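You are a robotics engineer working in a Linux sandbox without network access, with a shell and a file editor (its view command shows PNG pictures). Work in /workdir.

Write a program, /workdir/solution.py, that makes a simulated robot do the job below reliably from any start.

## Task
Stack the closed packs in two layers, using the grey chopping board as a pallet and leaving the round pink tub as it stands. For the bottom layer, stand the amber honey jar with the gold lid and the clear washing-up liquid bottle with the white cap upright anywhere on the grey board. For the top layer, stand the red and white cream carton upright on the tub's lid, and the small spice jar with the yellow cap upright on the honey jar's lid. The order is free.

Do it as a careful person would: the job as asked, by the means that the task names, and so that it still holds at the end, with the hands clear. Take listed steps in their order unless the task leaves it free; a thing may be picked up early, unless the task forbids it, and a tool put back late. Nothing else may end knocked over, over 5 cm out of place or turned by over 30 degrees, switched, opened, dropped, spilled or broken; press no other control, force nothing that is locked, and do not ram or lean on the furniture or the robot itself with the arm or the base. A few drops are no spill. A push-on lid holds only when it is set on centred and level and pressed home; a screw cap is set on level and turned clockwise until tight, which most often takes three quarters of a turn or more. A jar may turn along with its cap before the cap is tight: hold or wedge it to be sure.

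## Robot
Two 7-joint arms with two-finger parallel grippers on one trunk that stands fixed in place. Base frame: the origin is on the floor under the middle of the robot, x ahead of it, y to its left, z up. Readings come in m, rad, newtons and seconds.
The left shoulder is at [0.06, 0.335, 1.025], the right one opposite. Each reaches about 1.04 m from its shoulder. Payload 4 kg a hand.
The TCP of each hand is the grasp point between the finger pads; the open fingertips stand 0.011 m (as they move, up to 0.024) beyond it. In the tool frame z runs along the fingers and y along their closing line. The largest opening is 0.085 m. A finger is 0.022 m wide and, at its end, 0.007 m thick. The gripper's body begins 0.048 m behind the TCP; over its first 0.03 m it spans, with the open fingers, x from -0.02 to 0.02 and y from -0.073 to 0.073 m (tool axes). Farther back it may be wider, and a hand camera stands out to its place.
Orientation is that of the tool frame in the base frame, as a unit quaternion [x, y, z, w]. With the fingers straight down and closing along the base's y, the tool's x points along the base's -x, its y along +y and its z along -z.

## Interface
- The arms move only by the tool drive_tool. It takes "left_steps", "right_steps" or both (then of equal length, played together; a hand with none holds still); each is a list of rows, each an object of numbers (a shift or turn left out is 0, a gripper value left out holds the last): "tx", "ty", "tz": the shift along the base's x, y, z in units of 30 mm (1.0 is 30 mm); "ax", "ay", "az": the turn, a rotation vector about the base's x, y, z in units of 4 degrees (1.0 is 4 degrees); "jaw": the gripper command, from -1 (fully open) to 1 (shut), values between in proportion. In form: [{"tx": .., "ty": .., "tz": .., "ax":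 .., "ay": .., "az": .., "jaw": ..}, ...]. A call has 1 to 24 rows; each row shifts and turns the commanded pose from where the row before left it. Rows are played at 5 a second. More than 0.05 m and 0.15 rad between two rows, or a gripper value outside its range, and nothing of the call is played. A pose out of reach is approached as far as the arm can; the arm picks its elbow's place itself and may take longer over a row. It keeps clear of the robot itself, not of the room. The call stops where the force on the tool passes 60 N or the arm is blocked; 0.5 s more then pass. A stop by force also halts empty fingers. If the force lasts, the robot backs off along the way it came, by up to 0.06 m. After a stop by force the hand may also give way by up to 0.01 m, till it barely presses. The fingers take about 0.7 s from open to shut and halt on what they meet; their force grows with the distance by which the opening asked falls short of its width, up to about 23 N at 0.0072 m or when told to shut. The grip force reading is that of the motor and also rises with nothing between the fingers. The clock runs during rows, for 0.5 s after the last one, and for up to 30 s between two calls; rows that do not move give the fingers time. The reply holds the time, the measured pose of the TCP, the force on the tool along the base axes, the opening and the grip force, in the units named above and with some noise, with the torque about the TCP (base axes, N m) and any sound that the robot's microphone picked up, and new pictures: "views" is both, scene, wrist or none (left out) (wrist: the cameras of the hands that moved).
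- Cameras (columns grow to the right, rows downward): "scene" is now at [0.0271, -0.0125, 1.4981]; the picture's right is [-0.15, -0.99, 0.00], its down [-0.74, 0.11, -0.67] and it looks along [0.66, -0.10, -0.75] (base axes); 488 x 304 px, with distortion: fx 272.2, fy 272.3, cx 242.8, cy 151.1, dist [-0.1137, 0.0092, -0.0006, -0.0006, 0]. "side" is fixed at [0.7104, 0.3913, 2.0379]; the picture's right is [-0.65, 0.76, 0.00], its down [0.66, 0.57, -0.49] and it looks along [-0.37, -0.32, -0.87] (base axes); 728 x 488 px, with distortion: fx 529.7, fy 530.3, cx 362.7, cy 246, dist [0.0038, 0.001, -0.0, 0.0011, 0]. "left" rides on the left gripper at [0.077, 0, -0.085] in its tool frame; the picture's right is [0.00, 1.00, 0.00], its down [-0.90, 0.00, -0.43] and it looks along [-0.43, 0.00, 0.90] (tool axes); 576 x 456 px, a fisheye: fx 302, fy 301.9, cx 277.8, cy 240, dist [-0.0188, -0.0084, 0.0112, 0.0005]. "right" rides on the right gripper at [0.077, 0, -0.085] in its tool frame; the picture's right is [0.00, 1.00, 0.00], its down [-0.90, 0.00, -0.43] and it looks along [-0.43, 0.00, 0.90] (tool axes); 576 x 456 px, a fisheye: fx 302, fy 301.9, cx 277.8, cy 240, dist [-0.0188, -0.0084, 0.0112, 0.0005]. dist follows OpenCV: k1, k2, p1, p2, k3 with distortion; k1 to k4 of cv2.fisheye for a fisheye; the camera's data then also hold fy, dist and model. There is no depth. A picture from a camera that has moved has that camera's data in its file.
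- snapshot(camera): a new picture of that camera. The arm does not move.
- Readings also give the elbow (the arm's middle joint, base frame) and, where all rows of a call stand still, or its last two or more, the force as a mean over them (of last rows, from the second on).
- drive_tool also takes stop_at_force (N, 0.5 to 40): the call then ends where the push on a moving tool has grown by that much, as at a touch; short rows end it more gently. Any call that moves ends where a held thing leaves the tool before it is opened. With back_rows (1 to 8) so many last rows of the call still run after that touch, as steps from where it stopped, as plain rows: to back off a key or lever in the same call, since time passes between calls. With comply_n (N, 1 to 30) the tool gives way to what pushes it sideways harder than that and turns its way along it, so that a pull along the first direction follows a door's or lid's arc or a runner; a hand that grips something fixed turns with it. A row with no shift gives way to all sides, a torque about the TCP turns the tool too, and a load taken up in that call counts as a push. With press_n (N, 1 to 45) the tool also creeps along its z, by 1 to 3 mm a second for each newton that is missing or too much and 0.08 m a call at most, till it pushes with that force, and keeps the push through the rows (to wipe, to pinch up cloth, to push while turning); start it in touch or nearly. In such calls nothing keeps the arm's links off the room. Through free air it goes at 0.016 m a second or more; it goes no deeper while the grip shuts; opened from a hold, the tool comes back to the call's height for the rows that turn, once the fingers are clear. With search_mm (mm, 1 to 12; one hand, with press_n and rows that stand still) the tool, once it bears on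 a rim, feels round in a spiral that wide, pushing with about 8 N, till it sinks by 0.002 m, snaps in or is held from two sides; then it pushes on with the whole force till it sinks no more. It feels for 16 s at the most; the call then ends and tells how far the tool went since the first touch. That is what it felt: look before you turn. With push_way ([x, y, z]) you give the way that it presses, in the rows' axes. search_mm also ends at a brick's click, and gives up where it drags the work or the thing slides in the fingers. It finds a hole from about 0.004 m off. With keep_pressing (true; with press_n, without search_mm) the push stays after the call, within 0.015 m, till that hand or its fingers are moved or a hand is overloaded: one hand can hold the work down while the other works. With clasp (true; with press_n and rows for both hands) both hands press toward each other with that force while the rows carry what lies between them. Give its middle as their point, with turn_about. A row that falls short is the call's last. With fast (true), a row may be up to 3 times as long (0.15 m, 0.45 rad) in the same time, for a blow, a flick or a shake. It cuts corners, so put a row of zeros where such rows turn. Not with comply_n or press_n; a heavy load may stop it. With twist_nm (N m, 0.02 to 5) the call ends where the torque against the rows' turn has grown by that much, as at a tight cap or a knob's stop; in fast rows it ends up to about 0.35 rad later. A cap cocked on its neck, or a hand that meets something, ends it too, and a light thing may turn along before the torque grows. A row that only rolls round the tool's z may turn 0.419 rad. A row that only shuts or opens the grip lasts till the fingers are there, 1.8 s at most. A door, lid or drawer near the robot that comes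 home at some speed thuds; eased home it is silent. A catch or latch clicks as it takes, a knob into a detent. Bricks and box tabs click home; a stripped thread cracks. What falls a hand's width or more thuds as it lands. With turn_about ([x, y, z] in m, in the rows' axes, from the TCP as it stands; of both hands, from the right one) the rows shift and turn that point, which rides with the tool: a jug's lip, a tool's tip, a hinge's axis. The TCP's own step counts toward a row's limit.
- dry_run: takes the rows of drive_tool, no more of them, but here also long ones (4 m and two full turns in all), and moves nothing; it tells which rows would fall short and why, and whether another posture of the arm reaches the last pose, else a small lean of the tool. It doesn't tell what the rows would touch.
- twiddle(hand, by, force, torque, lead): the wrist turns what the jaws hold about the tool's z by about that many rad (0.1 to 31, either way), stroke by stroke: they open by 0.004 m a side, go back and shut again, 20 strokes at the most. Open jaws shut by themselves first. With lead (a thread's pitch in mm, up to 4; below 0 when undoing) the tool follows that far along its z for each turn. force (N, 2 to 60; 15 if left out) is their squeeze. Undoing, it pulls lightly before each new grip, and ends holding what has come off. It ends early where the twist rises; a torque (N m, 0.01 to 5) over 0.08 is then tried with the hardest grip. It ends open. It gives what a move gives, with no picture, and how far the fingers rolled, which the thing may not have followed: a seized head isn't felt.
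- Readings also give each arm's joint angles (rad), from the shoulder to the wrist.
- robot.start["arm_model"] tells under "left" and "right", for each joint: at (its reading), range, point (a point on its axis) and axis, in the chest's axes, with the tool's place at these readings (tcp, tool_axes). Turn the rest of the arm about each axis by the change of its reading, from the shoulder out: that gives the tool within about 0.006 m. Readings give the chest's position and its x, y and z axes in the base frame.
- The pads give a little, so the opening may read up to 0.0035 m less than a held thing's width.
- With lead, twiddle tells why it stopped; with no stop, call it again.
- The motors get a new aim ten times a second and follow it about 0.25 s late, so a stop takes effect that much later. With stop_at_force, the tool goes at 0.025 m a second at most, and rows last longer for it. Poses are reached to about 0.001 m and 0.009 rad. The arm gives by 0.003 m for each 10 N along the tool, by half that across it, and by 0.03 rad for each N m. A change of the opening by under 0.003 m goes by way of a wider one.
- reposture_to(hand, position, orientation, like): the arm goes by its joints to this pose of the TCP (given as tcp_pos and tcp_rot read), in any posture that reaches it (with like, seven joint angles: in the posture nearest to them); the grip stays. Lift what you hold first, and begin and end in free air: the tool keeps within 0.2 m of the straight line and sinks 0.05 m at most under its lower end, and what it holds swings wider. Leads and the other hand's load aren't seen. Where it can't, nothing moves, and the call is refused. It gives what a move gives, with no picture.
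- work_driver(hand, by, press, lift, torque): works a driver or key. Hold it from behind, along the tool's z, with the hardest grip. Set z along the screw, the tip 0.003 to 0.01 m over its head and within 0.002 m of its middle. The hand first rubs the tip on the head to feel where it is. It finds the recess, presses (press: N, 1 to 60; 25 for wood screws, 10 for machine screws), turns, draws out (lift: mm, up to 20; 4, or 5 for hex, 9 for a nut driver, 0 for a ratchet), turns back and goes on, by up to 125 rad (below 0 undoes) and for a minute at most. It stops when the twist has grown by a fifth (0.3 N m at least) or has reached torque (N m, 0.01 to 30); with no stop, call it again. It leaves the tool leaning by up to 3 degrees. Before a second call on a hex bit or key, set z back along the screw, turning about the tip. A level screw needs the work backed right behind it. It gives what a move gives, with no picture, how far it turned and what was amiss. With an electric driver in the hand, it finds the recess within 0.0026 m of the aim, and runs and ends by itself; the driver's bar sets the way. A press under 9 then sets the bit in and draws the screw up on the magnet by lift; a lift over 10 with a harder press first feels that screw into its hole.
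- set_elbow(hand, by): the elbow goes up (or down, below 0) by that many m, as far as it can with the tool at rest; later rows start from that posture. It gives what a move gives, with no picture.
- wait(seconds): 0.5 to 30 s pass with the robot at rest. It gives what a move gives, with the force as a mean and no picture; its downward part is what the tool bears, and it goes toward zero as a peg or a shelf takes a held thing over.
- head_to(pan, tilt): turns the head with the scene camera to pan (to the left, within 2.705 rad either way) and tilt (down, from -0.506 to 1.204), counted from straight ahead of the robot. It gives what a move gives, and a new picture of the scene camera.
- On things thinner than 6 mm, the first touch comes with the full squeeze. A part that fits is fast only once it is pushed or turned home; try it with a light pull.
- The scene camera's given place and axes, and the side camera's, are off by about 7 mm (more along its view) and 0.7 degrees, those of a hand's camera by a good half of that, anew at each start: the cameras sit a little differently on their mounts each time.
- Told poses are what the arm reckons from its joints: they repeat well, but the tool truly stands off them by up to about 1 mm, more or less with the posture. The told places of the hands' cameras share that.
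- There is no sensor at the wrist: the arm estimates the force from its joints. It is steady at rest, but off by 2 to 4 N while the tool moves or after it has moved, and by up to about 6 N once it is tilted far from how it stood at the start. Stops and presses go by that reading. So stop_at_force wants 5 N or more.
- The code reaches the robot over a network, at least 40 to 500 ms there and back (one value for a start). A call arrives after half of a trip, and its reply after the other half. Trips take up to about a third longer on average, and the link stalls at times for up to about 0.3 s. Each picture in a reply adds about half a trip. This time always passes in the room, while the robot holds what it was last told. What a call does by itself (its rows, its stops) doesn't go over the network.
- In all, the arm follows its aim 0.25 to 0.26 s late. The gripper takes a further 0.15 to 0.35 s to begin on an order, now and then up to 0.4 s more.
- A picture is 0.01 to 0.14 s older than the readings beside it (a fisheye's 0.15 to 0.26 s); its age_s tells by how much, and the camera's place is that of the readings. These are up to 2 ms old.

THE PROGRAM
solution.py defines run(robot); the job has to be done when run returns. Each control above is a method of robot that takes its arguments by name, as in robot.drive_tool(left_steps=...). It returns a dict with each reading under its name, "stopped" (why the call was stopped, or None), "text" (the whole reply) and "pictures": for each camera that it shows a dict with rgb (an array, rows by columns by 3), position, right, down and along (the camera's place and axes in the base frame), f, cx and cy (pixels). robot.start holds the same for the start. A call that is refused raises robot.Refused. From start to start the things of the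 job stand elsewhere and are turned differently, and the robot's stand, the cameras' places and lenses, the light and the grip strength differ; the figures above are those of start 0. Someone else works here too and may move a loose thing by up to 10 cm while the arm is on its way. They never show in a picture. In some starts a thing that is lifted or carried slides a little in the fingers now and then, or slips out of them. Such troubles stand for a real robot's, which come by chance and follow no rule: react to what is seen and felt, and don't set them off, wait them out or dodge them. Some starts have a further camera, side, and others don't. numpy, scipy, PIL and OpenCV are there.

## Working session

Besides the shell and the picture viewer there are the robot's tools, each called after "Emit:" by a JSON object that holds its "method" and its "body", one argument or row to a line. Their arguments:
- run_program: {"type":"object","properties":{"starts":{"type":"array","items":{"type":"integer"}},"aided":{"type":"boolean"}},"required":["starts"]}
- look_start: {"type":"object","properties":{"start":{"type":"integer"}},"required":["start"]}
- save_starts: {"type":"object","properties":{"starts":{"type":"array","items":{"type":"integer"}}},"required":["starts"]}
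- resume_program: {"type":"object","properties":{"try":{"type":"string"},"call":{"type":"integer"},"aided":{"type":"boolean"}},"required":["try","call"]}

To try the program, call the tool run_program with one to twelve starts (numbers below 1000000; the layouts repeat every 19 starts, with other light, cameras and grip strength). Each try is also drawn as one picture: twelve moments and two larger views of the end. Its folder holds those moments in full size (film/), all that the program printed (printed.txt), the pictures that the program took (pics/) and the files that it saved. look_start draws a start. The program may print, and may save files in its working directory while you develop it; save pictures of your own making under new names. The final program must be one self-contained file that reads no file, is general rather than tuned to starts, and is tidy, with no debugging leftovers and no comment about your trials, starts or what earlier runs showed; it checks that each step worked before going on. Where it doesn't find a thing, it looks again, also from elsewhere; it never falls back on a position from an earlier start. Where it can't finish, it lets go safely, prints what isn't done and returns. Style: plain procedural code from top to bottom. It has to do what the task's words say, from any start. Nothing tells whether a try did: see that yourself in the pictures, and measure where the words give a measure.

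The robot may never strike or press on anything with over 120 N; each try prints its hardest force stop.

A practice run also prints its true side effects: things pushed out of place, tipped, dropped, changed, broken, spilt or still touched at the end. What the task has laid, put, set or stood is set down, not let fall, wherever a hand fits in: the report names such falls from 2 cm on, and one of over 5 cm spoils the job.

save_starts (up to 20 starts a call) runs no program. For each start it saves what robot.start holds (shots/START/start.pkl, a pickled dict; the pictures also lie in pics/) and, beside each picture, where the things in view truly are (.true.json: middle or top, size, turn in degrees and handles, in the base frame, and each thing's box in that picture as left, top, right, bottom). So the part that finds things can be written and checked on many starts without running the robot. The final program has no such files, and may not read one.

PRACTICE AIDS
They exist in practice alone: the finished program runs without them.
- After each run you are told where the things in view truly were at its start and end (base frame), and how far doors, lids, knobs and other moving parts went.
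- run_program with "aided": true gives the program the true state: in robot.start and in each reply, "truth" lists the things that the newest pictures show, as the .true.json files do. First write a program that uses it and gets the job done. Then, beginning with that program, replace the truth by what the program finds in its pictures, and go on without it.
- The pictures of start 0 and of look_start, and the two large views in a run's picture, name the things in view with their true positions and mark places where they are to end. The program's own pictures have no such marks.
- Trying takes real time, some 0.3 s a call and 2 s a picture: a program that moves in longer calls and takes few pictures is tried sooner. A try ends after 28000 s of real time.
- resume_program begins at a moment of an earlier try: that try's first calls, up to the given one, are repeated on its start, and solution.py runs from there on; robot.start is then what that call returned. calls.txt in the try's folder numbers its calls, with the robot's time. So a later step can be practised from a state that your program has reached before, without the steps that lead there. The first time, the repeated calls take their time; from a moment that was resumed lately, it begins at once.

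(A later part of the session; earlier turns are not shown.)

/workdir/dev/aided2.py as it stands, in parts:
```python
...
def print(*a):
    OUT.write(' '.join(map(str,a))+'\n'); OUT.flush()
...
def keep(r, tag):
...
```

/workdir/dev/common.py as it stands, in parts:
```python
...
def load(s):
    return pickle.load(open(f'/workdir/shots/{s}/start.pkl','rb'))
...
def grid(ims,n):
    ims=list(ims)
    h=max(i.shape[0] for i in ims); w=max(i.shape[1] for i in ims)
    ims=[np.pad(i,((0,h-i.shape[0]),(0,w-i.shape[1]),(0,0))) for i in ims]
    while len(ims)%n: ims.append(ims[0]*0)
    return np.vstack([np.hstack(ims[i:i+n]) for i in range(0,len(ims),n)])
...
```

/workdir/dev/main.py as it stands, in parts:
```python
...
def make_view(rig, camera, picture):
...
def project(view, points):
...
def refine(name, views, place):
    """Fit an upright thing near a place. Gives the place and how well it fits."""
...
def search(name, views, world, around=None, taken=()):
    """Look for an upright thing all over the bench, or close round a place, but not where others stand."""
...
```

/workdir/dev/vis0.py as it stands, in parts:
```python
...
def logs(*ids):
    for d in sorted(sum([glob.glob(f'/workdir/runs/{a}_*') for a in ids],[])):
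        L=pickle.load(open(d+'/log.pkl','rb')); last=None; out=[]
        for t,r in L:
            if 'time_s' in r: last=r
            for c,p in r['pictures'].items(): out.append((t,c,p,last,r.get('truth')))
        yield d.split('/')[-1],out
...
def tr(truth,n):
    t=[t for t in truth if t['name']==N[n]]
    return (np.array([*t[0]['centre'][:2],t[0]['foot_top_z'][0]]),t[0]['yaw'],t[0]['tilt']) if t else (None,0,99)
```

```bash
cd /workdir && cat dev/aided2.py && cat dev/vis0.py dev/t4.py dev/common.py
```

```text
import pickle
import numpy as np
from scipy.optimize import least_squares
from scipy.spatial.transform import Rotation as Rot

SHOULDER = {'left': np.array([0.06, 0.335, 1.025]), 'right': np.array([0.06, -0.335, 1.025])}
UP = np.array([0, 0, 1.0])
PACKS = {
    'bottle': dict(radius=0.031, height=0.216, grip=0.135, pitches=(22, 28, 16), true='bottle of washing-up liquid'),
    'carton': dict(radius=0.040, height=0.136, grip=0.100, pitches=(50, 42, 35, 58), true='single cream carton'),
    'honey': dict(radius=0.028, height=0.116, grip=0.080, pitches=(50, 42, 35, 58), true='jar of honey'),
    'spice': dict(radius=0.0215, height=0.103, grip=0.066, pitches=(50, 42, 35, 58), true='spice jar'),
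}
LOG = []
OUT = open('out.txt','w')
def print(*a):
    OUT.write(' '.join(map(str,a))+'\n'); OUT.flush()
S = {}

def aim(az, pitch):
    a, p = np.radians(az), np.radians(pitch)
    z = np.array([np.cos(p)*np.cos(a), np.cos(p)*np.sin(a), -np.sin(p)])
    x = np.array([np.sin(p)*np.cos(a), np.sin(p)*np.sin(a), np.cos(p)])
    return np.column_stack([x, np.cross(z, x), z])

def keep(r, tag):
    if 'time_s' in r: S['r'] = r
    LOG.append((tag, r))
    for t in r['truth']:
        for n, p in PACKS.items():
            if t['name'] == p['true']:
                S[n] = dict(foot=np.array([*t['centre'][:2], t['centre'][2]-t['size'][2]/2]), yaw=t['yaw'], tilt=t['tilt'])
        if t['name'] == 'grey chopping board': S['board'] = np.array(t.get('centre', t.get('top')))[:2]
    if r['stopped']: print('   STOP', tag, r['stopped'])
    for l in r['text'].split('\n'):
        if 'sound' in l or 'heard' in l or 'out of reach' in l: print('   ', tag, l)
    return r

def pose(h):
    return np.array(S['r'][h+'_tcp_pos']), Rot.from_quat(S['r'][h+'_tcp_rot']).as_matrix()

def follow(robot, h, poses, step=0.03, views='none', tag='', **kw):
    p0, R0 = pose(h); rows = []
    for p, R in poses:
        d = p-p0; w = Rot.from_matrix(R@R0.T).as_rotvec()
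        n = int(max(np.ceil(np.linalg.norm(d)/step), np.ceil(np.linalg.norm(w)/0.12), 1))
        rows += [dict(zip(['tx','ty','tz','ax','ay','az'], map(float, np.r_[d/n/0.03, np.degrees(w)/n/4])))]*n
        p0, R0 = p, R
    if views != 'none': rows += [{}]*2
    while rows:
        r = keep(robot.drive_tool(**{h+'_steps': rows[:24]}, views=views if len(rows) <= 24 else 'none', **kw), tag); rows = rows[24:]
        if r['stopped']: break
    return r

def hand_balls(w):
    b = [(0, 0, z, r) for z, r in ((-.085, .04), (-.13, .045), (-.18, .048), (-.23, .05), (-.3, .06))]+[(.077, 0, -.1, .028)]
    for s in (1, -1):
        b += [(0, s*(w/2+.004), .006, .012), (0, s*(w/2+.008), -.014, .014), (0, s*(w/2+.012), -.035, .018), (0, s*.052, -.064, .026), (.06, s*.028, -.165, .028)]
    return np.array(b)

def gap(pts, radii, obstacles):
    o = np.array(obstacles)
    side = np.linalg.norm(pts[..., None, :2]-o[:, :2], axis=-1)-o[:, 2]
    over = pts[..., None, 2]-o[:, 3]
    d = np.hypot(np.maximum(side, 0), np.maximum(over, 0))+np.minimum(np.maximum(side, over), 0)
    return (d.min(-1)-radii).min(-1)

def obstacles(skip):
    b = S['board']
    o = [(b[0], b[1]+.055, .078, 1.014), (b[0]+.143, b[1]-.245, .148, .995), (b[0]+.129, b[1]+.211, .052, 1.149), (b[0]+.129, b[1]+.211, .067, .921), (0.7, 0, 2, .908)]
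    return o+[(*S[n]['foot'][:2], p['radius'], S[n]['foot'][2]+p['height']) for n, p in PACKS.items() if n != skip]

def best_az(h, tcp, pitch, obs, yaw=None):
    d = tcp-SHOULDER[h]; nat = np.degrees(np.arctan2(d[1], d[0]))
    opts = nat+np.arange(-60, 61, 5) if yaw is None else nat+(yaw-nat+45) % 90-45+np.array([-90, 0, 90])
    B = hand_balls(.085); best = (1e9, 0, 0, 0)
    for az in opts:
        R = aim(az, pitch)
        reach = np.linalg.norm(tcp-.31*R[:, 2]-SHOULDER[h]); near = np.linalg.norm(tcp-.41*R[:, 2]-SHOULDER[h])
        g = min(gap(tcp-s*R[:, 2]+B[:, :3]@R.T, B[:, 3], obs) for s in np.arange(0, .11, .02))
        cost = ((az-nat)/40)**2+(max(0, .025-g)/.008)**2+(max(0, reach-.68)/.015)**2+(max(0, .31-min(reach, near))/.02)**2
        best = min(best, (cost, az, g, reach))
    return best

def route(name, a, b, az_a, az_b, pitch, obs):
    P = PACKS[name]; o = np.array(obs); B = hand_balls(2*P['radius'])
    best = None
    d = b[:2]-a[:2]; L = np.linalg.norm(d); nrm = np.array([-d[1], d[0]])/L
    t = np.linspace(0, 1, 30)
    Rs = np.array([aim(az_a+(az_b-az_a)*u, pitch) for u in t])
    off = np.einsum('nij,bj->nbi', Rs, B[:, :3])
    for u in (.2, .35, .5, .65, .8):
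        for v in np.arange(-.12, .121, .01):
            via = a[:2]+u*d+v*nrm
            xy = np.column_stack([np.interp(t, [0, u, 1], [a[i], via[i], b[i]]) for i in (0, 1)])
            side = np.linalg.norm(xy[:, None]-o[:, :2], axis=-1)-o[:, 2]-P['radius']
            need = np.where(side < .016, o[:, 3], 0).max(1)
            side = np.linalg.norm((xy[:, None]+off[..., :2])[:, :, None]-o[:, :2], axis=-1)-o[:, 2]-B[:, 3:]
            need = np.maximum(need, np.where(side < .01, o[:, 3]+B[:, 3:]-off[..., 2:]-P['grip'], 0).max((1, 2)))+.014
            ln = np.linalg.norm(np.diff(xy, axis=0), axis=1)
            cost = (ln*(1+20*(need[1:]-.9)+300*np.maximum(0, S['board'][0]-.09-xy[1:, 0]))).sum()+2*need.max()
            if best is None or cost < best[0]: best = (cost, xy, need)
    _, xy, need = best
    z = np.minimum(np.maximum.accumulate(need), np.maximum.accumulate(need[::-1])[::-1])
    path = []
    for i in range(len(t)):
        zs = [max(z[max(i-1, 0)], z[i]), max(z[i], z[min(i+1, len(t)-1)])]
        for q in (zs if zs[0] != zs[1] else zs[:1]): path.append((np.r_[xy[i], q+P['grip']], Rs[i]))
    return path

def forward(model, q):
    p, R = np.array(model['tcp']), np.array(model['tool_axes']).T
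    turns = Rot.from_rotvec(np.array(model['axis'])*(q-model['at'])[:, None]).as_matrix()
    for T, c in zip(turns[::-1], np.array(model['point'])[::-1]):
        p, R = c+T@(p-c), T@R
    return p+[0, 0, 1.025], R

def postures(robot, h, p, R):
    m = robot.start['arm_model'][h]
    lo, hi = (np.array(m['range'])+[.15, -.15]).T
    lo[1], lo[5] = .3, .1
    def res(q):
        a, A = forward(m, q)
        return np.r_[300*(a-p), 60*(A-R).ravel(), q*[1, 2, 1, 0, 1, .3, .5]]
    out = [least_squares(res, [s*1.5, .5, s*1.5, 1.5, 0, 1, 0], bounds=(lo, hi)) for s in (-1, 1)]
    return [o.x for o in sorted(out, key=lambda o: o.cost)]

def repost(robot, h, p, R, k=0):
    q = postures(robot, h, p, R)[k]
    t0 = S['r']['time_s']; q0 = S['r'][h+'_joint angles']
    try:
        r = keep(robot.reposture_to(hand=h, position=list(map(float, p)), orientation=list(map(float, Rot.from_matrix(R).as_quat())), like=list(map(float, q))), 'rep')
        print('   repost', q0, np.round(q, 2), r[h+'_joint angles'], round(r['time_s']-t0, 1))
    except robot.Refused as e:
        print('   REFUSED', e, np.round(q, 2))

def park(h):
    s = 1 if h == 'left' else -1
    return np.array([.46, s*.34, 1.31]), aim(-s*25, 48)

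def survey(robot, tag):
    for c in ('scene', 'left', 'right'): keep(robot.snapshot(camera=c), tag)

def transfer(robot, name, h, target):
    P = PACKS[name]
    def say(w):
        print(f"{S['r']['time_s']:6.1f} {name} {w} foot {np.round(S[name]['foot'],3)} tilt {S[name]['tilt']} rel {np.round(S[name]['foot']-pose(h)[0],3)} w {S['r'][h+'_gripper_width']} gf {S['r'][h+'_gripper_force']} F {S['r'][h+'_ft_force']}")
    for k in range(4):
        obs = obstacles(name); foot = S[name]['foot']; tcp = foot+P['grip']*UP
        plans = []
        for i, pitch in enumerate(P['pitches']):
            a = best_az(h, tcp, pitch, obs, S[name]['yaw'] if name == 'carton' else None); b = best_az(h, target()+P['grip']*UP, pitch, obs)
            plans.append((a[0]+b[0]+.4*i, pitch, a, b))
        _, pitch, a, b = min(plans); print(name, 'plan', pitch, np.round(a, 3), np.round(b, 3))
        R = aim(a[1], pitch); pre = tcp-.1*R[:, 2]
        if k: follow(robot, h, [(np.r_[pose(h)[0][:2], 1.22], pose(h)[1])])
        repost(robot, h, np.r_[pre[:2], 1.25], R)
        follow(robot, h, [(np.r_[pre[:2], 1.18], R)], views='wrist', tag=name+' hover')
        if np.linalg.norm(S[name]['foot']-foot) > .004: say(f'MOVED before hover from {foot}'); continue
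        follow(robot, h, [(pre, R)], views='wrist', tag=name+' pre')
        if np.linalg.norm(S[name]['foot']-foot) > .004: say(f'MOVED before pre from {foot}'); continue
        follow(robot, h, [(tcp, R)], step=.015, views='wrist', tag=name+' at')
        if np.linalg.norm(S[name]['foot']-foot) > .004:
            say(f'MOVED in approach from {foot}'); follow(robot, h, [(pre, R)]); continue
        break
    keep(robot.drive_tool(**{h+'_steps': [{'jaw': 1}, {}]}, views='wrist'), name+' shut'); say('shut')
    r = follow(robot, h, [(tcp+.02*UP, R)], step=.008, views='wrist', tag=name+' lifted'); say('lifted')
    if not r['stopped']:
        r = follow(robot, h, route(name, foot, target(), a[1], b[1], pitch, obs), step=.02, views='both', tag=name+' carried'); say('carried')
    if r['stopped'] or S['r'][h+'_gripper_width'] < .02:
        keep(robot.drive_tool(**{h+'_steps': [{}]*3}, views='both'), name+' lost'); say('LOST'); print(r['text'])
        ok = False
    else:
        R = aim(b[1], pitch); rel = S[name]['foot']-pose(h)[0]; end = target()-rel
        follow(robot, h, [(end+.008*UP, R)], step=.008)
        follow(robot, h, [(end-.008*UP, R)], step=.0012, stop_at_force=6, tag='down'); say('down')
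        ok = True
    keep(robot.drive_tool(**{h+'_steps': [{'jaw': -1}]}), 'open')
    p, R = pose(h); pre = p-.1*R[:, 2]
    follow(robot, h, [(pre, R)], step=.02, views='wrist', tag=name+' left'); say('left'); print('   target', target(), S['r'][h+'_joint angles'])
    follow(robot, h, [(np.r_[pre[:2], 1.26], R)], tag='park')
    repost(robot, h, *park(h))
    survey(robot, name+' survey')
    return ok

def run(robot):
    keep(robot.start, 'start')
    try:
        for h in SHOULDER:
            repost(robot, h, *park(h))
        keep(robot.head_to(pan=0, tilt=0.72), 'survey')
        for h in SHOULDER: keep(robot.snapshot(camera=h), 'survey')
        b = S['board']
        for name, h, target in (('bottle', 'right', lambda: np.r_[b+[.048, -.075], .908]), ('carton', 'right', lambda: np.r_[b+[0, .055], 1.014]),
                                ('honey', 'right', lambda: np.r_[b+[-.05, -.085], .908]), ('spice', 'left', lambda: S['honey']['foot']+.116*UP)):
            for k in range(3):
                if S[name]['tilt'] > 10: print(name, 'LIES'); break
                if transfer(robot, name, h, target): break
    finally:
        pickle.dump(LOG, open('log.pkl', 'wb'))
import numpy as np, cv2, pickle, glob
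from scipy.spatial.transform import Rotation as Rot
def project(view, points):
    x, y, z = np.moveaxis((points - view['position']) @ view['axes'], -1, 0)
    k = view['dist']
    if view['model'] == 'fisheye':
        r = np.hypot(x, y) + 1e-9
        t = np.arctan2(r, z)
        s = t * np.polyval([*k[::-1], 1], t * t) / r
        a, b = x * s, y * s
    else:
        x, y = x / np.maximum(z, 1e-3), y / np.maximum(z, 1e-3)
        r2 = np.minimum(x * x + y * y, 2.5)
        s = 1 + r2 * (k[0] + r2 * (k[1] + r2 * k[4]))
        a = x * s + 2 * k[2] * x * y + k[3] * (r2 + 2 * x * x)
        b = y * s + 2 * k[3] * x * y + k[2] * (r2 + 2 * y * y)
    return np.stack([view['cx'] + view['f'] * a, view['cy'] + view['fy'] * b], -1)
def sample(image, uv):
    flat = uv.reshape(len(uv), -1, 2).astype(np.float32)
    return cv2.remap(image, flat, None, cv2.INTER_LINEAR).reshape(uv.shape[:-1] + image.shape[2:])
def edge_field(rgb, blur, floor):
    im = cv2.GaussianBlur(rgb.astype(np.float32), (0, 0), blur)
    gy, gx = np.gradient(im, axis=(0, 1))
    xx, yy, xy = (gx * gx).sum(2), (gy * gy).sum(2), (gx * gy).sum(2)
    n = 2 * int(2 * blur) + 1
    peak = cv2.dilate(xx + yy, np.ones((n, n))) + (floor / blur) ** 2
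    return np.dstack([xx - yy, 2 * xy]) / peak[..., None]
def edge_votes(view, lines, level):
    uv = project(view, lines)
    d = np.diff(uv, axis=-2)
    length = np.hypot(d[..., 0], d[..., 1]) + 1e-6
    e = sample(view['edges'][level], uv[..., 1:, :] - d / 2)
    fit = (e[..., 0] * (d[..., 1] ** 2 - d[..., 0] ** 2) - 2 * e[..., 1] * d[..., 0] * d[..., 1]) / length
    return fit.reshape(len(uv), -1).sum(1), length.reshape(len(uv), -1).sum(1)
def edge_fit(view, lines, level):
    a,b=edge_votes(view,lines,level); return a/b
def climb(score, start, spread, rounds=10, count=150):
    rng = np.random.default_rng(0)
    best = np.array([start], float); cov = np.diag(np.square(spread))
    for _ in range(rounds):
        trials = np.vstack([best, rng.multivariate_normal(best[:3].mean(0), cov, count)])
        values = score(trials)
        best = trials[np.argsort(-values)[:count // 10]]
        cov = 0.15 * cov + np.cov(best.T)
    return best[0], values.max()
MOUNT=np.array([.077,0,-.085]); AX=np.array([[0,1,0],[-.9028,0,-.43],[-.43,0,.9028]]).T
T=.011
PAD=np.array([np.linspace(np.multiply(a,[1,s,1]),np.multiply(b,[1,s,1]),9) for s in(1,-1) for a,b in(
 ((.011,.0435,T),(.011,.049,T)),((.011,.0435,T),(.011,.049,T)),((.011,.0435,T),(.011,.049,T)),((.009,.0427,T),(-.009,.0427,T)),((-.011,.0427,T-.002),(-.011,.0427,T-.036)),
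 ((.011,.0439,T-.002),(.011,.0439,T-.036)),((.011,.0493,T-.002),(.011,.0493,T-.036)),((.011,.044,T-.0375),(.011,.049,T-.0375)))])
def base_view(p):
    v=dict(p); v['axes']=np.array([p['right'],p['down'],p['along']]).T
    v['edges']=[edge_field(p['rgb'],b,5) for b in(1,2.5)]
    return v
def calib(pics):
    vs=[dict(base_view(p),position=MOUNT,axes=AX) for p in pics]
    def sc(x,l):
        c=PAD-MOUNT-x[:,None,None,:3]
        c=c-np.cross(x[:,None,None,3:],c)+MOUNT
        return sum(edge_fit(v,c,l) for v in vs)/len(vs)-.004*((x[:,3:]/.005)**2).sum(1)
    x,s=climb(lambda x:sc(x,1),np.zeros(6),[.004,.004,.006]+[.0001]*3,6,3000)
    return climb(lambda x:sc(x,0),x,[.0005]*3+[.003]*3,16,300)
def logs(*ids):
    for d in sorted(sum([glob.glob(f'/workdir/runs/{a}_*') for a in ids],[])):
        L=pickle.load(open(d+'/log.pkl','rb')); last=None; out=[]
        for t,r in L:
            if 'time_s' in r: last=r
            for c,p in r['pictures'].items(): out.append((t,c,p,last,r.get('truth')))
        yield d.split('/')[-1],out
def hand_view(c,p,r,x):
    v=base_view(p); R=Rot.from_quat(r[c+'_tcp_rot']).as_matrix()
    v['position']=r[c+'_tcp_pos']+R@(MOUNT+x[:3]); v['axes']=R@Rot.from_rotvec(x[3:]).as_matrix()@AX
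    return v
N={'bottle':'bottle of washing-up liquid','carton':'single cream carton','honey':'jar of honey','spice':'spice jar'}
def tr(truth,n):
    t=[t for t in truth if t['name']==N[n]]
    return (np.array([*t[0]['centre'][:2],t[0]['foot_top_z'][0]]),t[0]['yaw'],t[0]['tilt']) if t else (None,0,99)
import sys,time,pickle
from vis0 import logs,tr
import main as M, numpy as np
np.set_printoptions(precision=1,suppress=True,linewidth=220)
rec=[]
o=M.search
def s(name,*a,**k):
    r=o(name,*a,**k); rec.append((name,*r)); return r
M.search=s
ob=M.find_board
def fb(*a):
    r=ob(*a); rec.append(('board',*r)); return r
M.find_board=fb
class R: pass
ST={}; MO={}
for d,L in logs(*sys.argv[1:]):
    rb=R(); rb.start=L[0][3]; rig=dict(robot=rb,mounts={})
    for h in M.SIDE:
        m,f=M.fit_mount(rig,h,[p for t,c,p,r,_ in L if c==h and t in('start','survey')]); rig['mounts'][h]=m; ST.setdefault('mount',[]).append((f,0,0))
    MO[d]=rig['mounts']
    for tag in('survey','carton survey','spice survey'):
        if tag!='survey' and d in('003_start6',) or tag=='spice survey' and d[9:] in('8','11','12'): continue
        views=[];T=[]
        for t,c,p,r,T_ in L:
            if t==tag: rig['reading']=r; views.append(M.make_view(rig,c,p)); T+=T_
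        rec.clear(); t0=time.time(); w=M.find_all(views); dt=time.time()-t0
        b=[t_ for t_ in T+L[0][4] if t_['name']=='grey chopping board'][0]; b=np.r_[b.get('top',b.get('centre'))[:2],.908]
        seen=set()
        for n,pl,f in rec:
            if n in seen: ST.setdefault(n+'2',[]).append((f,*(pl[:2]-b[:2])*1000)); continue
            seen.add(n)
            tp={'board':b,'tub':b+[0,.055,0],'bowl':b+[.143,-.245,-.008],'roll':b+[.129,.211,-.008]}.get(n)
            if tp is None: tp=tr(T,n)[0]
            if tp is None: continue
            if n in('bowl','roll'): _,pl,f=min([x for x in rec if x[0]==n],key=lambda x:np.linalg.norm(x[1][:3]-tp))
            e=(pl[:3]-tp)*1000; ST.setdefault(n,[]).append((f,np.hypot(*e[:2]),e[2]))
            if np.abs(e).max()>8 or f<.33 and n in M.GOALS: print(d,tag,n,e,round(f,2))
print(dt)
for n,a in ST.items():
    a=np.array(a); print(n,len(a),'fit',np.percentile(a[:,0]*100,[0,10,50,100]),'xy',np.percentile(a[:,1],[0,50,90,100]),'z',np.percentile(a[:,2],[0,50,100]))
pickle.dump(MO,open('mounts_'+sys.argv[1]+'.pkl','wb'))
import pickle, json, glob, numpy as np, cv2
def load(s):
    return pickle.load(open(f'/workdir/shots/{s}/start.pkl','rb'))
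def truth(s):
    out=[]
    for f in glob.glob(f'/workdir/shots/{s}/pics/*.true.json'):
        for t in json.load(open(f))['things']:
            t=dict(t); t.pop('box',None)
            if t not in out: out.append(t)
    return out
def grid(ims,n):
    ims=list(ims)
    h=max(i.shape[0] for i in ims); w=max(i.shape[1] for i in ims)
    ims=[np.pad(i,((0,h-i.shape[0]),(0,w-i.shape[1]),(0,0))) for i in ims]
    while len(ims)%n: ims.append(ims[0]*0)
    return np.vstack([np.hstack(ims[i:i+n]) for i in range(0,len(ims),n)])
def project(pic, pts):
    v = (np.asarray(pts, float) - pic['position']) @ np.array([pic['right'], pic['down'], pic['along']]).T
    x, y, z = v[..., 0], v[..., 1], v[..., 2]
    k = pic['dist']
    if pic['model'] == 'fisheye':
        r = np.hypot(x, y) + 1e-12
        t = np.arctan2(r, z); t2 = t*t
        s = t*(1+t2*(k[0]+t2*(k[1]+t2*(k[2]+t2*k[3]))))/r
        a, b = x*s, y*s
    else:
        x, y = x/np.maximum(z,1e-3), y/np.maximum(z,1e-3); r2 = np.minimum(x*x+y*y,3)
        s = 1+r2*(k[0]+r2*(k[1]+r2*k[4]))
        a = x*s+2*k[2]*x*y+k[3]*(r2+2*x*x); b = y*s+k[2]*(r2+2*y*y)+2*k[3]*x*y
    return np.stack([pic['cx']+pic['f']*a, pic['cy']+pic['fy']*b], -1)
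def ortho(pic, z, x0, x1, y0, y1, step):
    X, Y = np.meshgrid(np.arange(x1, x0, -step), np.arange(y1, y0, -step), indexing='ij')
    uv = project(pic, np.stack([X, Y, np.full_like(X, z)], -1)).astype(np.float32)
    return cv2.remap(pic['rgb'], uv[..., 0], uv[..., 1], cv2.INTER_LINEAR)
def ray(pic, uv):
    K=np.array([[pic['f'],0,pic['cx']],[0,pic['fy'],pic['cy']],[0,0,1]])
    uv=np.array(uv,float).reshape(-1,1,2)
    n=(cv2.fisheye.undistortPoints(uv,K,np.array(pic['dist'],float)) if pic['model']=='fisheye' else cv2.undistortPoints(uv,K,np.array(pic['dist'],float)))[:,0]
    d=n[:,:1]*pic['right']+n[:,1:]*pic['down']+np.array(pic['along'])
    return d/np.linalg.norm(d,axis=1,keepdims=True)
def onplane(pic,uv,z):
    d=ray(pic,uv); return pic['position']+d*((z-pic['position'][2])/d[:,2:])
```

```bash
cd /workdir/dev && export OMP_NUM_THREADS=1 OPENBLAS_NUM_THREADS=1 && cat > m2.py <<'E'
import sys,cv2,numpy as np
from vis0 import logs
from common import grid
for d,L in logs('004'):
    if d!='004_start'+sys.argv[1]: continue
    ims=[]
    for n in ('bottle','carton','honey','spice'):
        for s in ('hover','pre','at','lifted','carried'):
            for t,c,p,r,T in L:
                if t==n+' '+s and c!='scene' and c!='side' and c==('left' if n=='spice' else 'right'):
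                    im=cv2.resize(p['rgb'],None,fx=.66,fy=.66,interpolation=cv2.INTER_AREA); cv2.putText(im,t,(5,15),0,.5,(255,0,0),1); ims.append(im); break
    cv2.imwrite('/tmp/a.png',grid(ims,5)[...,::-1])
E
python m2.py 9; ls ../runs/004_start9
```

```text
calls.txt
film
film.png
log.pkl
out.txt
pics
printed.txt
solution.py
```

View /tmp/a.png

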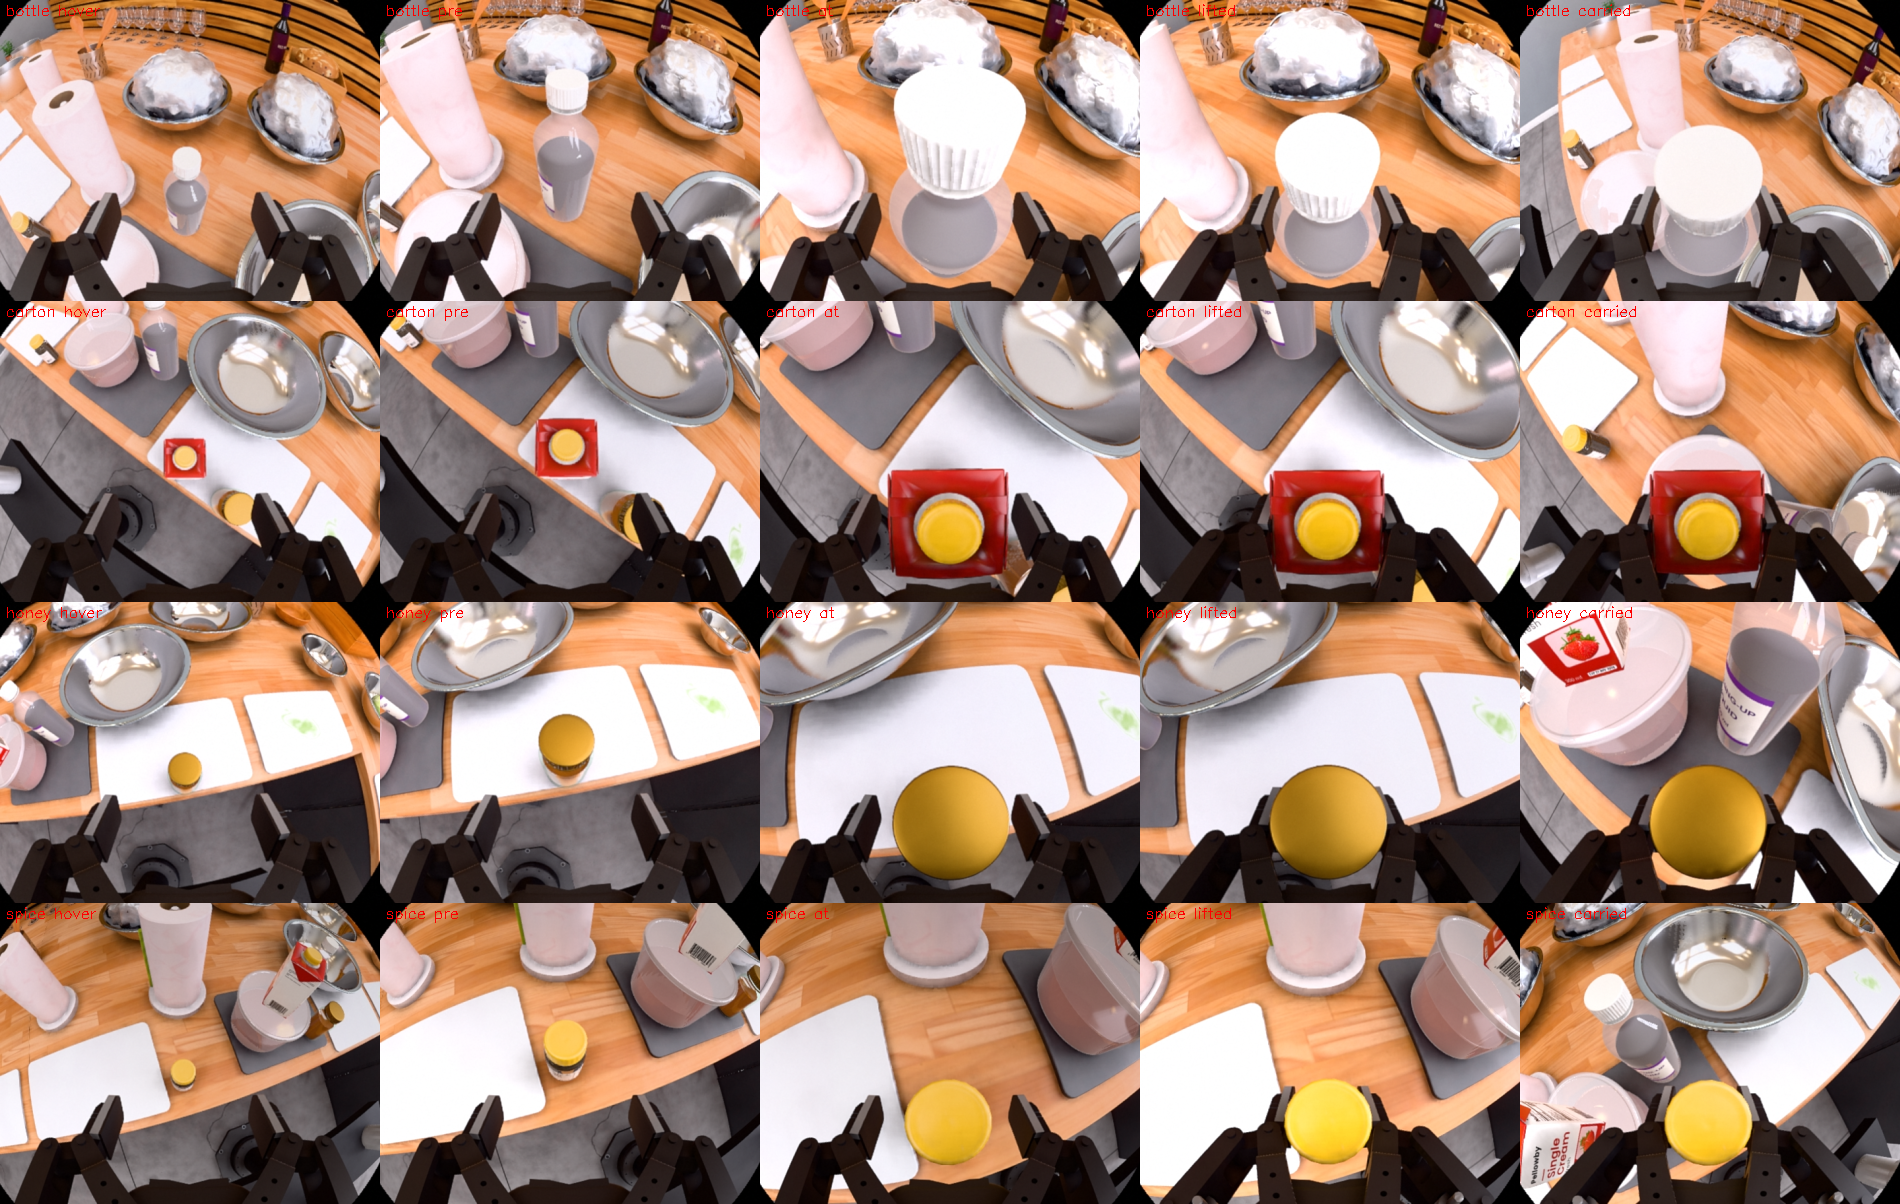

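```bash
cd /workdir/dev && export OMP_NUM_THREADS=1 OPENBLAS_NUM_THREADS=1 && cat > t5.py <<'E'
import sys,time,pickle
from vis0 import logs,tr
import main as M, numpy as np
np.set_printoptions(precision=1,suppress=True,linewidth=220)
MO=pickle.load(open('mounts_004.pkl','rb')); ST={}
rng=np.random.default_rng(0)
for d,L in logs('004'):
    rig=dict(mounts=MO[d])
    for t,c,p,r,T in L:
        if c not in M.SIDE or ' ' not in t: continue
        n,s=t.split()
        if c!=('left' if n=='spice' else 'right') or s=='survey': continue
        tp,yaw,tilt=tr(T,n)
        if tp is None or tilt>20: continue
        rig['reading']=r; v=M.make_view(rig,c,p); t0=time.time()
        if s in('hover','pre'):
            pl,f=M.search(n,[v],{},around=tp+rng.normal(0,.008,3))
        else:
            pl,f=M.refine(n,[v],np.r_[tp+rng.normal(0,.003,3),np.radians(yaw)])
        e=(pl[:3]-tp)*1000
        ey=(np.degrees(pl[3])-yaw+45)%90-45 if n=='carton' else 0
        if tilt<1.5: ST.setdefault(t,[]).append((f,np.hypot(*e[:2]),e[2],abs(ey),time.time()-t0))
        if np.abs(e).max()>5 or f<.25: print(d,t,e,round(f,2),'tilt',tilt)
for n,a in ST.items():
    a=np.array(a); print(n,len(a),'fit',np.percentile(a[:,0]*100,[0,50,100]),'xy',np.percentile(a[:,1],[50,100]),'z',np.percentile(a[:,2],[0,50,100]),'yaw',a[:,3].max().round(1),a[:,4].mean().round(2))
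E
python t5.py
```

```text
004_start10 carton hover [-2.   2.2 -5.9] 0.71 tilt 0
004_start10 honey hover [ 2.1  0.4 -6. ] 0.72 tilt 0
004_start11 bottle pre [-1.1 -2.4  7.3] 0.59 tilt 0
004_start11 honey hover [ 2.8 -0.4 -6. ] 0.67 tilt 0
004_start12 carton hover [ 2.7 -1.  -5.3] 0.75 tilt 0
004_start12 honey hover [ 3.3 -0.5 -5.8] 0.63 tilt 0
004_start13 carton shut [ 2.4  0.7 -9.3] 0.5 tilt 0
004_start13 carton lifted [ 1.9  0.6 -8.5] 0.49 tilt 1
004_start15 carton hover [ 1.  -0.4 -5.3] 0.74 tilt 0
004_start15 honey hover [-4.2  1.5  8.3] 0.63 tilt 0
004_start16 carton hover [ 2.8  1.  -5.2] 0.73 tilt 0
004_start18 carton hover [-0.4  0.6 -5.3] 0.81 tilt 0
004_start18 honey hover [-3.4  0.4  5.9] 0.65 tilt 0
004_start7 honey hover [ 2.2  0.5 -5.9] 0.68 tilt 0
004_start8 bottle pre [-0.6 -0.2  5.8] 0.52 tilt 0
004_start8 honey hover [ 1.9 -0.7 -6.1] 0.74 tilt 0
004_start8 spice carried [ 8.4 -7.   1.9] 0.79 tilt 13
004_start9 bottle carried [-3.9 -5.6  1.3] 0.63 tilt 4
004_start9 carton hover [ 1.7 -0.3 -5.9] 0.71 tilt 0
004_start9 honey hover [ 1.7 -0.6 -6.9] 0.72 tilt 0
bottle hover 12 fit [69.2 82.4 87.1] xy [1.5 2.4] z [-0.5  1.7  2.7] yaw 0.0 0.06
bottle pre 12 fit [51.6 65.3 80.6] xy [1.6 3.2] z [-1.5  0.8  7.3] yaw 0.0 0.06
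bottle at 12 fit [65.5 71.1 84.5] xy [0.8 2.1] z [-0.5  0.3  1.2] yaw 0.0 0.06
bottle shut 12 fit [60.1 71.6 85.5] xy [0.7 1.4] z [-1.2  0.2  1.1] yaw 0.0 0.06
bottle lifted 12 fit [58.3 68.9 85.4] xy [0.7 0.9] z [-1.5  0.3  1. ] yaw 0.0 0.06
bottle carried 11 fit [56.9 64.2 73.8] xy [0.6 1.1] z [-0.5  0.4  1. ] yaw 0.0 0.06
bottle left 12 fit [51.5 67.5 82.2] xy [2.5 4. ] z [-2.6  0.4  1.8] yaw 0.0 0.05
carton hover 12 fit [61.9 74.2 80.7] xy [1.8 3. ] z [-5.9 -4.9 -1.6] yaw 1.3 0.05
carton pre 12 fit [68.1 74.7 77.1] xy [1.1 3.3] z [-3.5 -1.9 -0.6] yaw 1.1 0.04
carton at 12 fit [58.3 67.  69.7] xy [0.8 1.2] z [-1.3 -0.4  3. ] yaw 2.7 0.04
carton shut 12 fit [49.6 62.1 70.9] xy [0.6 2.5] z [-9.3 -0.9  0.2] yaw 2.4 0.05
carton lifted 12 fit [49.  60.6 70. ] xy [0.8 2. ] z [-8.5 -0.6  0.3] yaw 2.9 0.05
carton carried 12 fit [48.6 57.  71.2] xy [0.9 2. ] z [-2.7 -0.6  3.5] yaw 2.9 0.05
carton left 12 fit [61.4 70.  75.2] xy [1.4 3. ] z [-4.1 -1.7  2.5] yaw 3.1 0.05
honey hover 12 fit [62.7 66.1 74.2] xy [2.1 4.5] z [-6.9 -3.7  8.3] yaw 0.0 0.05
honey pre 12 fit [47.2 60.5 64. ] xy [1.2 2. ] z [1.1 1.6 2.1] yaw 0.0 0.05
honey at 12 fit [69.6 87.4 92.9] xy [0.4 1.1] z [-0.4  0.1  0.6] yaw 0.0 0.05
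honey shut 12 fit [68.8 80.8 87.2] xy [0.4 0.9] z [-0.6 -0.   0.3] yaw 0.0 0.05
honey lifted 12 fit [69.8 78.3 87.9] xy [0.5 1. ] z [-0.3  0.1  1.4] yaw 0.0 0.05
honey carried 12 fit [74.8 85.8 89.7] xy [0.8 1.5] z [-1.6 -0.6  0.4] yaw 0.0 0.05
honey left 12 fit [57.2 60.2 67.9] xy [1.1 1.4] z [-1.7 -1.1  0.3] yaw 0.0 0.05
spice hover 12 fit [71.9 81.1 86.5] xy [0.9 1.9] z [-1.7 -1.  -0.1] yaw 0.0 0.05
spice pre 12 fit [68.4 74.6 80.6] xy [0.5 0.9] z [-1.8 -1.3 -0.6] yaw 0.0 0.06
spice at 12 fit [74.1 78.6 84.8] xy [0.5 1. ] z [-3.3 -2.5 -2. ] yaw 0.0 0.05
spice shut 12 fit [70.6 81.8 86. ] xy [0.4 1.5] z [-2.9 -2.3 -1.7] yaw 0.0 0.05
spice lifted 12 fit [73.9 80.4 87.9] xy [0.5 1.4] z [-3.  -2.1 -1.3] yaw 0.0 0.05
spice carried 9 fit [72.3 82.6 86.9] xy [0.6 1.2] z [-2.5 -2.1 -1.3] yaw 0.0 0.05
spice left 9 fit [66.2 73.8 78.4] xy [0.6 1.7] z [-0.8 -0.1  0.3] yaw 0.0 0.05
```

```bash
cd /workdir/dev && export OMP_NUM_THREADS=1 OPENBLAS_NUM_THREADS=1 && cat slides.py moved.py && python slides.py 003 004 | cut -c1-200 | head -60
```

```text
from common import *
import sys
from scipy.spatial.transform import Rotation as Rot
N={'bottle':('bottle of washing-up liquid',.031),'carton':('single cream carton',.027),'honey':('jar of honey',.047),'spice':('spice jar',.039)}
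for d in sorted(sum([glob.glob(f'../runs/{a}_*') for a in sys.argv[1:]],[])):
    L=pickle.load(open(d+'/log.pkl','rb')); prev=None
    for tag,r in L:
        if tag=='shut': tag=last+' shut'
        w=tag.split()
        if len(w)==2: last=w[0]
        if len(w)==2 and w[1] in('shut','lifted','carried'):
            h='left' if w[0]=='spice' else 'right'
            t=[t for t in r['truth'] if t['name']==N[w[0]][0]][0]
            R=Rot.from_quat(r[h+'_tcp_rot']).as_matrix(); rel=np.array(t['centre'])-r[h+'_tcp_pos']
            f=np.cross([0,0,1],R[:,1])
            v=np.array([rel@f*1000,rel[2]*1000,t['tilt']])
            if w[1]!='shut' and (abs(v[1]-prev[1])>2.6 or v[2]-prev[2]>1): print(d[8:],tag,np.round(v-prev,1),'foot',pf,'->',t['foot_top_z'][0],r['time_s'])
            prev=v; pf=t['foot_top_z'][0]
from common import *
import sys
for d in sorted(sum([glob.glob(f'../runs/{a}_*') for a in sys.argv[1:]],[])):
    L=pickle.load(open(d+'/log.pkl','rb')); pos={}
    for tag,r in L:
        for t in r['truth']:
            if 'centre' not in t or t['name']=='lid': continue
            k=t['name']; c=np.array(t['centre'])
            if k in pos and np.linalg.norm(c-pos[k])>.006 and not any(w in tag for w in('carried','lifted','down','left','open')) and tag: print(d[8:],tag,k,pos[k],c,r.get('time_s'))
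            pos[k]=c
003_start1 spice carried [ 0.2 -2.5  2. ] foot 0.919 -> 1.024 121.6
003_start1 spice carried [-0.6 -2.7  3. ] foot 1.024 -> 1.03 125.2
003_start5 bottle carried [ 0.8 -8.8  1. ] foot 0.918 -> 0.913 31.6
003_start5 carton carried [ 0.2 -4.2  1. ] foot 1.028 -> 1.022 69.3
003_start5 honey lifted [  4.1 -21.5   0. ] foot 0.908 -> 0.908 92.6
004_start11 spice carried [  0.3 -21.3   4. ] foot 0.919 -> 1.006 150.3
004_start12 carton carried [ 0.3 -4.6  0. ] foot 0.928 -> 1.022 84.8
004_start12 spice carried [ -8.1 -22.2   4. ] foot 0.919 -> 1.003 157.1
004_start15 carton carried [ 0.8 -4.4  1. ] foot 0.928 -> 1.023 90.5
004_start15 honey carried [ -3.6 -14.6   0. ] foot 0.928 -> 0.908 130.6
004_start8 bottle carried [-1.1 -3.3 -1. ] foot 0.923 -> 1.007 46.4
004_start8 spice lifted [ -0.7 -20.4   0. ] foot 0.9 -> 0.9 166.6
004_start8 spice carried [-3.8  1.3 12. ] foot 0.9 -> 1.002 172.5
004_start9 bottle lifted [ -2.2 -17.6   0. ] foot 0.9 -> 0.9 32.4
004_start9 bottle carried [3.  0.3 2. ] foot 0.9 -> 0.907 37.8
004_start9 carton lifted [-1.2 -5.7  1. ] foot 0.908 -> 0.923 66.0
```

```bash
cd /workdir && grep -h " plan " runs/004_*/out.txt | sort | sed 's/  */ /g' | python3 -c "
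import sys,re
for l in sys.stdin:
    v=[float(x) for x in re.findall(r'-?\d+\.?\d*(?:e[-+]\d+)?',l)]
    print(l[:3],int(v[0]),'%.1f %d g%d r%.2f | %.1f %d g%d r%.2f'%(v[1],v[2],v[3]*1000,v[4],v[5],v[6],v[7]*1000,v[8]),end=' ;; ')
"; echo; grep -h STOP runs/004_*/out.txt | cut -c1-110 | sed 's/[0-9.]\+/N/g' | sort | uniq -c; head -c 1200 runs/004_start9/calls.txt
```

```text
bot 22 0.0 23 g37 r0.63 | 0.6 58 g23 r0.48 ;; bot 22 0.0 24 g32 r0.58 | 0.6 6 g20 r0.49 ;; bot 22 0.3 46 g24 r0.56 | 0.5 4 g21 r0.43 ;; bot 22 0.3 49 g24 r0.58 | 0.6 3 g21 r0.47 ;; bot 22 0.1 28 g24 r0.57 | 0.5 2 g21 r0.47 ;; bot 22 0.1 30 g23 r0.53 | 0.5 4 g21 r0.43 ;; bot 28 0.2 14 g23 r0.56 | 0.6 53 g21 r0.48 ;; bot 28 0.0 32 g25 r0.54 | 0.5 55 g22 r0.45 ;; bot 28 0.0 29 g25 r0.57 | 0.6 53 g21 r0.48 ;; bot 28 0.0 29 g25 r0.57 | 0.6 53 g21 r0.48 ;; bot 28 0.0 34 g25 r0.55 | 0.5 55 g22 r0.45 ;; bot 28 0.0 36 g24 r0.64 | 0.6 1 g21 r0.53 ;; car 50 0.9 -18 g41 r0.42 | 0.0 39 g34 r0.62 ;; car 50 0.2 -4 g28 r0.40 | 0.0 39 g34 r0.62 ;; car 50 0.3 36 g43 r0.43 | 0.0 36 g34 r0.65 ;; car 50 0.3 -7 g36 r0.41 | 0.0 39 g34 r0.62 ;; car 50 0.4 -4 g83 r0.38 | 0.0 39 g33 r0.62 ;; car 50 0.7 -9 g20 r0.40 | 0.0 35 g35 r0.59 ;; car 50 1.1 55 g27 r0.47 | 0.0 33 g34 r0.62 ;; car 50 0.0 20 g38 r0.34 | 0.0 41 g34 r0.58 ;; car 50 1.9 7 g14 r0.45 | 0.0 36 g33 r0.65 ;; car 50 0.5 36 g21 r0.41 | 0.0 39 g35 r0.62 ;; car 50 6.7 79 g10 r0.52 | 0.0 35 g33 r0.59 ;; car 58 2.0 36 g14 r0.38 | 0.0 41 g32 r0.63 ;; hon 50 0.3 -10 g63 r0.31 | 0.0 34 g33 r0.41 ;; hon 50 0.0 -1 g63 r0.39 | 0.0 29 g30 r0.49 ;; hon 50 0.0 -2 g63 r0.33 | 0.0 31 g31 r0.45 ;; hon 50 0.0 -3 g63 r0.34 | 0.0 31 g31 r0.45 ;; hon 50 0.0 -3 g63 r0.34 | 0.0 27 g28 r0.43 ;; hon 50 0.0 -3 g63 r0.37 | 0.0 31 g31 r0.45 ;; hon 50 0.0 -5 g63 r0.35 | 0.0 31 g31 r0.45 ;;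 hon 50 0.0 -9 g63 r0.40 | 0.0 25 g27 r0.47 ;; hon 50 0.0 10 g47 r0.41 | 0.0 29 g30 r0.49 ;; hon 50 0.1 -3 g63 r0.31 | 0.0 34 g33 r0.41 ;; hon 50 0.0 2 g63 r0.34 | 0.0 27 g28 r0.43 ;; hon 50 0.0 6 g63 r0.34 | 0.0 31 g31 r0.45 ;; spi 50 0.0 -10 g41 r0.33 | 0.0 -33 g26 r0.54 ;; spi 50 0.0 -16 g36 r0.34 | 0.0 -33 g27 r0.54 ;; spi 50 0.1 -16 g41 r0.31 | 0.0 -32 g26 r0.49 ;; spi 50 0.2 -18 g41 r0.31 | 0.0 -34 g26 r0.52 ;; spi 50 0.0 0 g41 r0.37 | 0.0 -34 g24 r0.52 ;; spi 50 0.0 -1 g41 r0.35 | 0.0 -34 g27 r0.52 ;; spi 50 0.0 -1 g41 r0.35 | 0.0 -32 g27 r0.55 ;; spi 50 0.0 -2 g41 r0.34 | 0.0 -34 g25 r0.52 ;; spi 50 0.0 -7 g41 r0.32 | 0.0 -34 g25 r0.52 ;; spi 50 0.0 -8 g41 r0.37 | 0.0 -35 g25 r0.58 ;; spi 50 0.3 18 g41 r0.31 | 0.0 -32 g25 r0.49 ;; spi 50 0.0 0 g41 r0.37 | 0.0 -32 g27 r0.55 ;; 
      8    STOP down stopped in row N (left hand): the force on the tool changed by as much as was asked; the command
      1    STOP down stopped in row N (left hand): the force on the tool changed by as much as was asked; the commande
     35    STOP down stopped in row N (right hand): the force on the tool changed by as much as was asked; the comman
      1    STOP down stopped in row N (right hand): the force on the tool changed by as much as was asked; the command
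1 7.8 s reposture_to
2 15.7 s reposture_to
3 16.8 s head_to
4 16.9 s snapshot
5 17.0 s snapshot
6 22.9 s reposture_to
7 24.5 s drive_tool
8 26.3 s drive_tool
9 28.7 s drive_tool
10 30.8 s drive_tool
11 32.4 s drive_tool
12 37.8 s drive_tool
13 41.0 s drive_tool
14 43.6 s drive_tool
15 46.0 s drive_tool
16 47.3 s drive_tool
17 49.3 s drive_tool
18 51.2 s drive_tool
19 54.5 s reposture_to
20 54.5 s snapshot
21 54.6 s snapshot
22 54.8 s snapshot
23 56.7 s reposture_to
24 58.3 s drive_tool
25 59.9 s drive_tool
26 62.2 s drive_tool
27 64.4 s drive_tool
28 66.0 s drive_tool
29 71.4 s drive_tool
30 74.7 s drive_tool
31 75.6 s drive_tool
32 78.5 s drive_tool
33 79.8 s drive_tool
34 81.8 s drive_tool
35 82.8 s drive_tool
36 88.9 s reposture_to
37 89.0 s snapshot
38 89.0 s snapshot
39 89.1 s snapshot
40 94.3 s reposture_to
41 95.8 s drive_tool
42 97.6 s drive_tool
43 100.0 s drive_tool
44 102.2 s drive_tool
45 103.8 s drive_tool
46 109.2 s drive_tool
47 111.3 s drive_tool
48 112.2 s drive_tool
49 114.9 s drive_tool
50 116.2 s drive_tool
51 118.4 s drive_tool
52 120.4 s drive_tool
53 124.4 s reposture_to
54 124.5 s snapshot
55 124.6 s snapshot
56 124.7 s snapshot
57 126.6 s reposture_to
58 12
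```

```bash
cd /workdir/dev && export OMP_NUM_THREADS=1 OPENBLAS_NUM_THREADS=1 && cat > m3.py <<'E'
import sys,cv2,numpy as np,pickle
from vis0 import logs,tr
from common import grid
import main as M
MO=pickle.load(open('mounts_004.pkl','rb'))
ims=[];keep=[]
for d,L in logs('004'):
    for t,c,p,r,T in L:
        if c in M.SIDE and t.split()[-1:] in(['shut'],['lifted'],['carried'],['at']) and c==('left' if t.startswith('spice') else 'right'):
            keep.append((d,t,c,p,{k:v for k,v in r.items() if k not in('pictures','truth')},T))
        if t=='carton shut' and d[9:] in('13','9','16'):
            v=M.make_view(dict(mounts=MO[d],reading=r),c,p); tp=tr(T,'carton')[0]
            im=cv2.resize(p['rgb'],None,fx=2.5,fy=2.5,interpolation=cv2.INTER_CUBIC)
            a=np.linspace(0,2*np.pi,24)
            for rad,z,col in((.013,.1355,(0,0,255)),(.016,.1225,(0,255,0))):
                for u in M.project(v,tp+np.c_[rad*np.cos(a),rad*np.sin(a),z+0*a]): cv2.circle(im,tuple(np.round((u+.5)*2.5-.5).astype(int).tolist()),1,col,-1)
            ims.append(im[600:1100,450:950])
pickle.dump(keep,open('inhand.pkl','wb'))
cv2.imwrite('/tmp/a.png',grid(ims,3)[...,::-1])
E
python m3.py
```

```text
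(no output)
```

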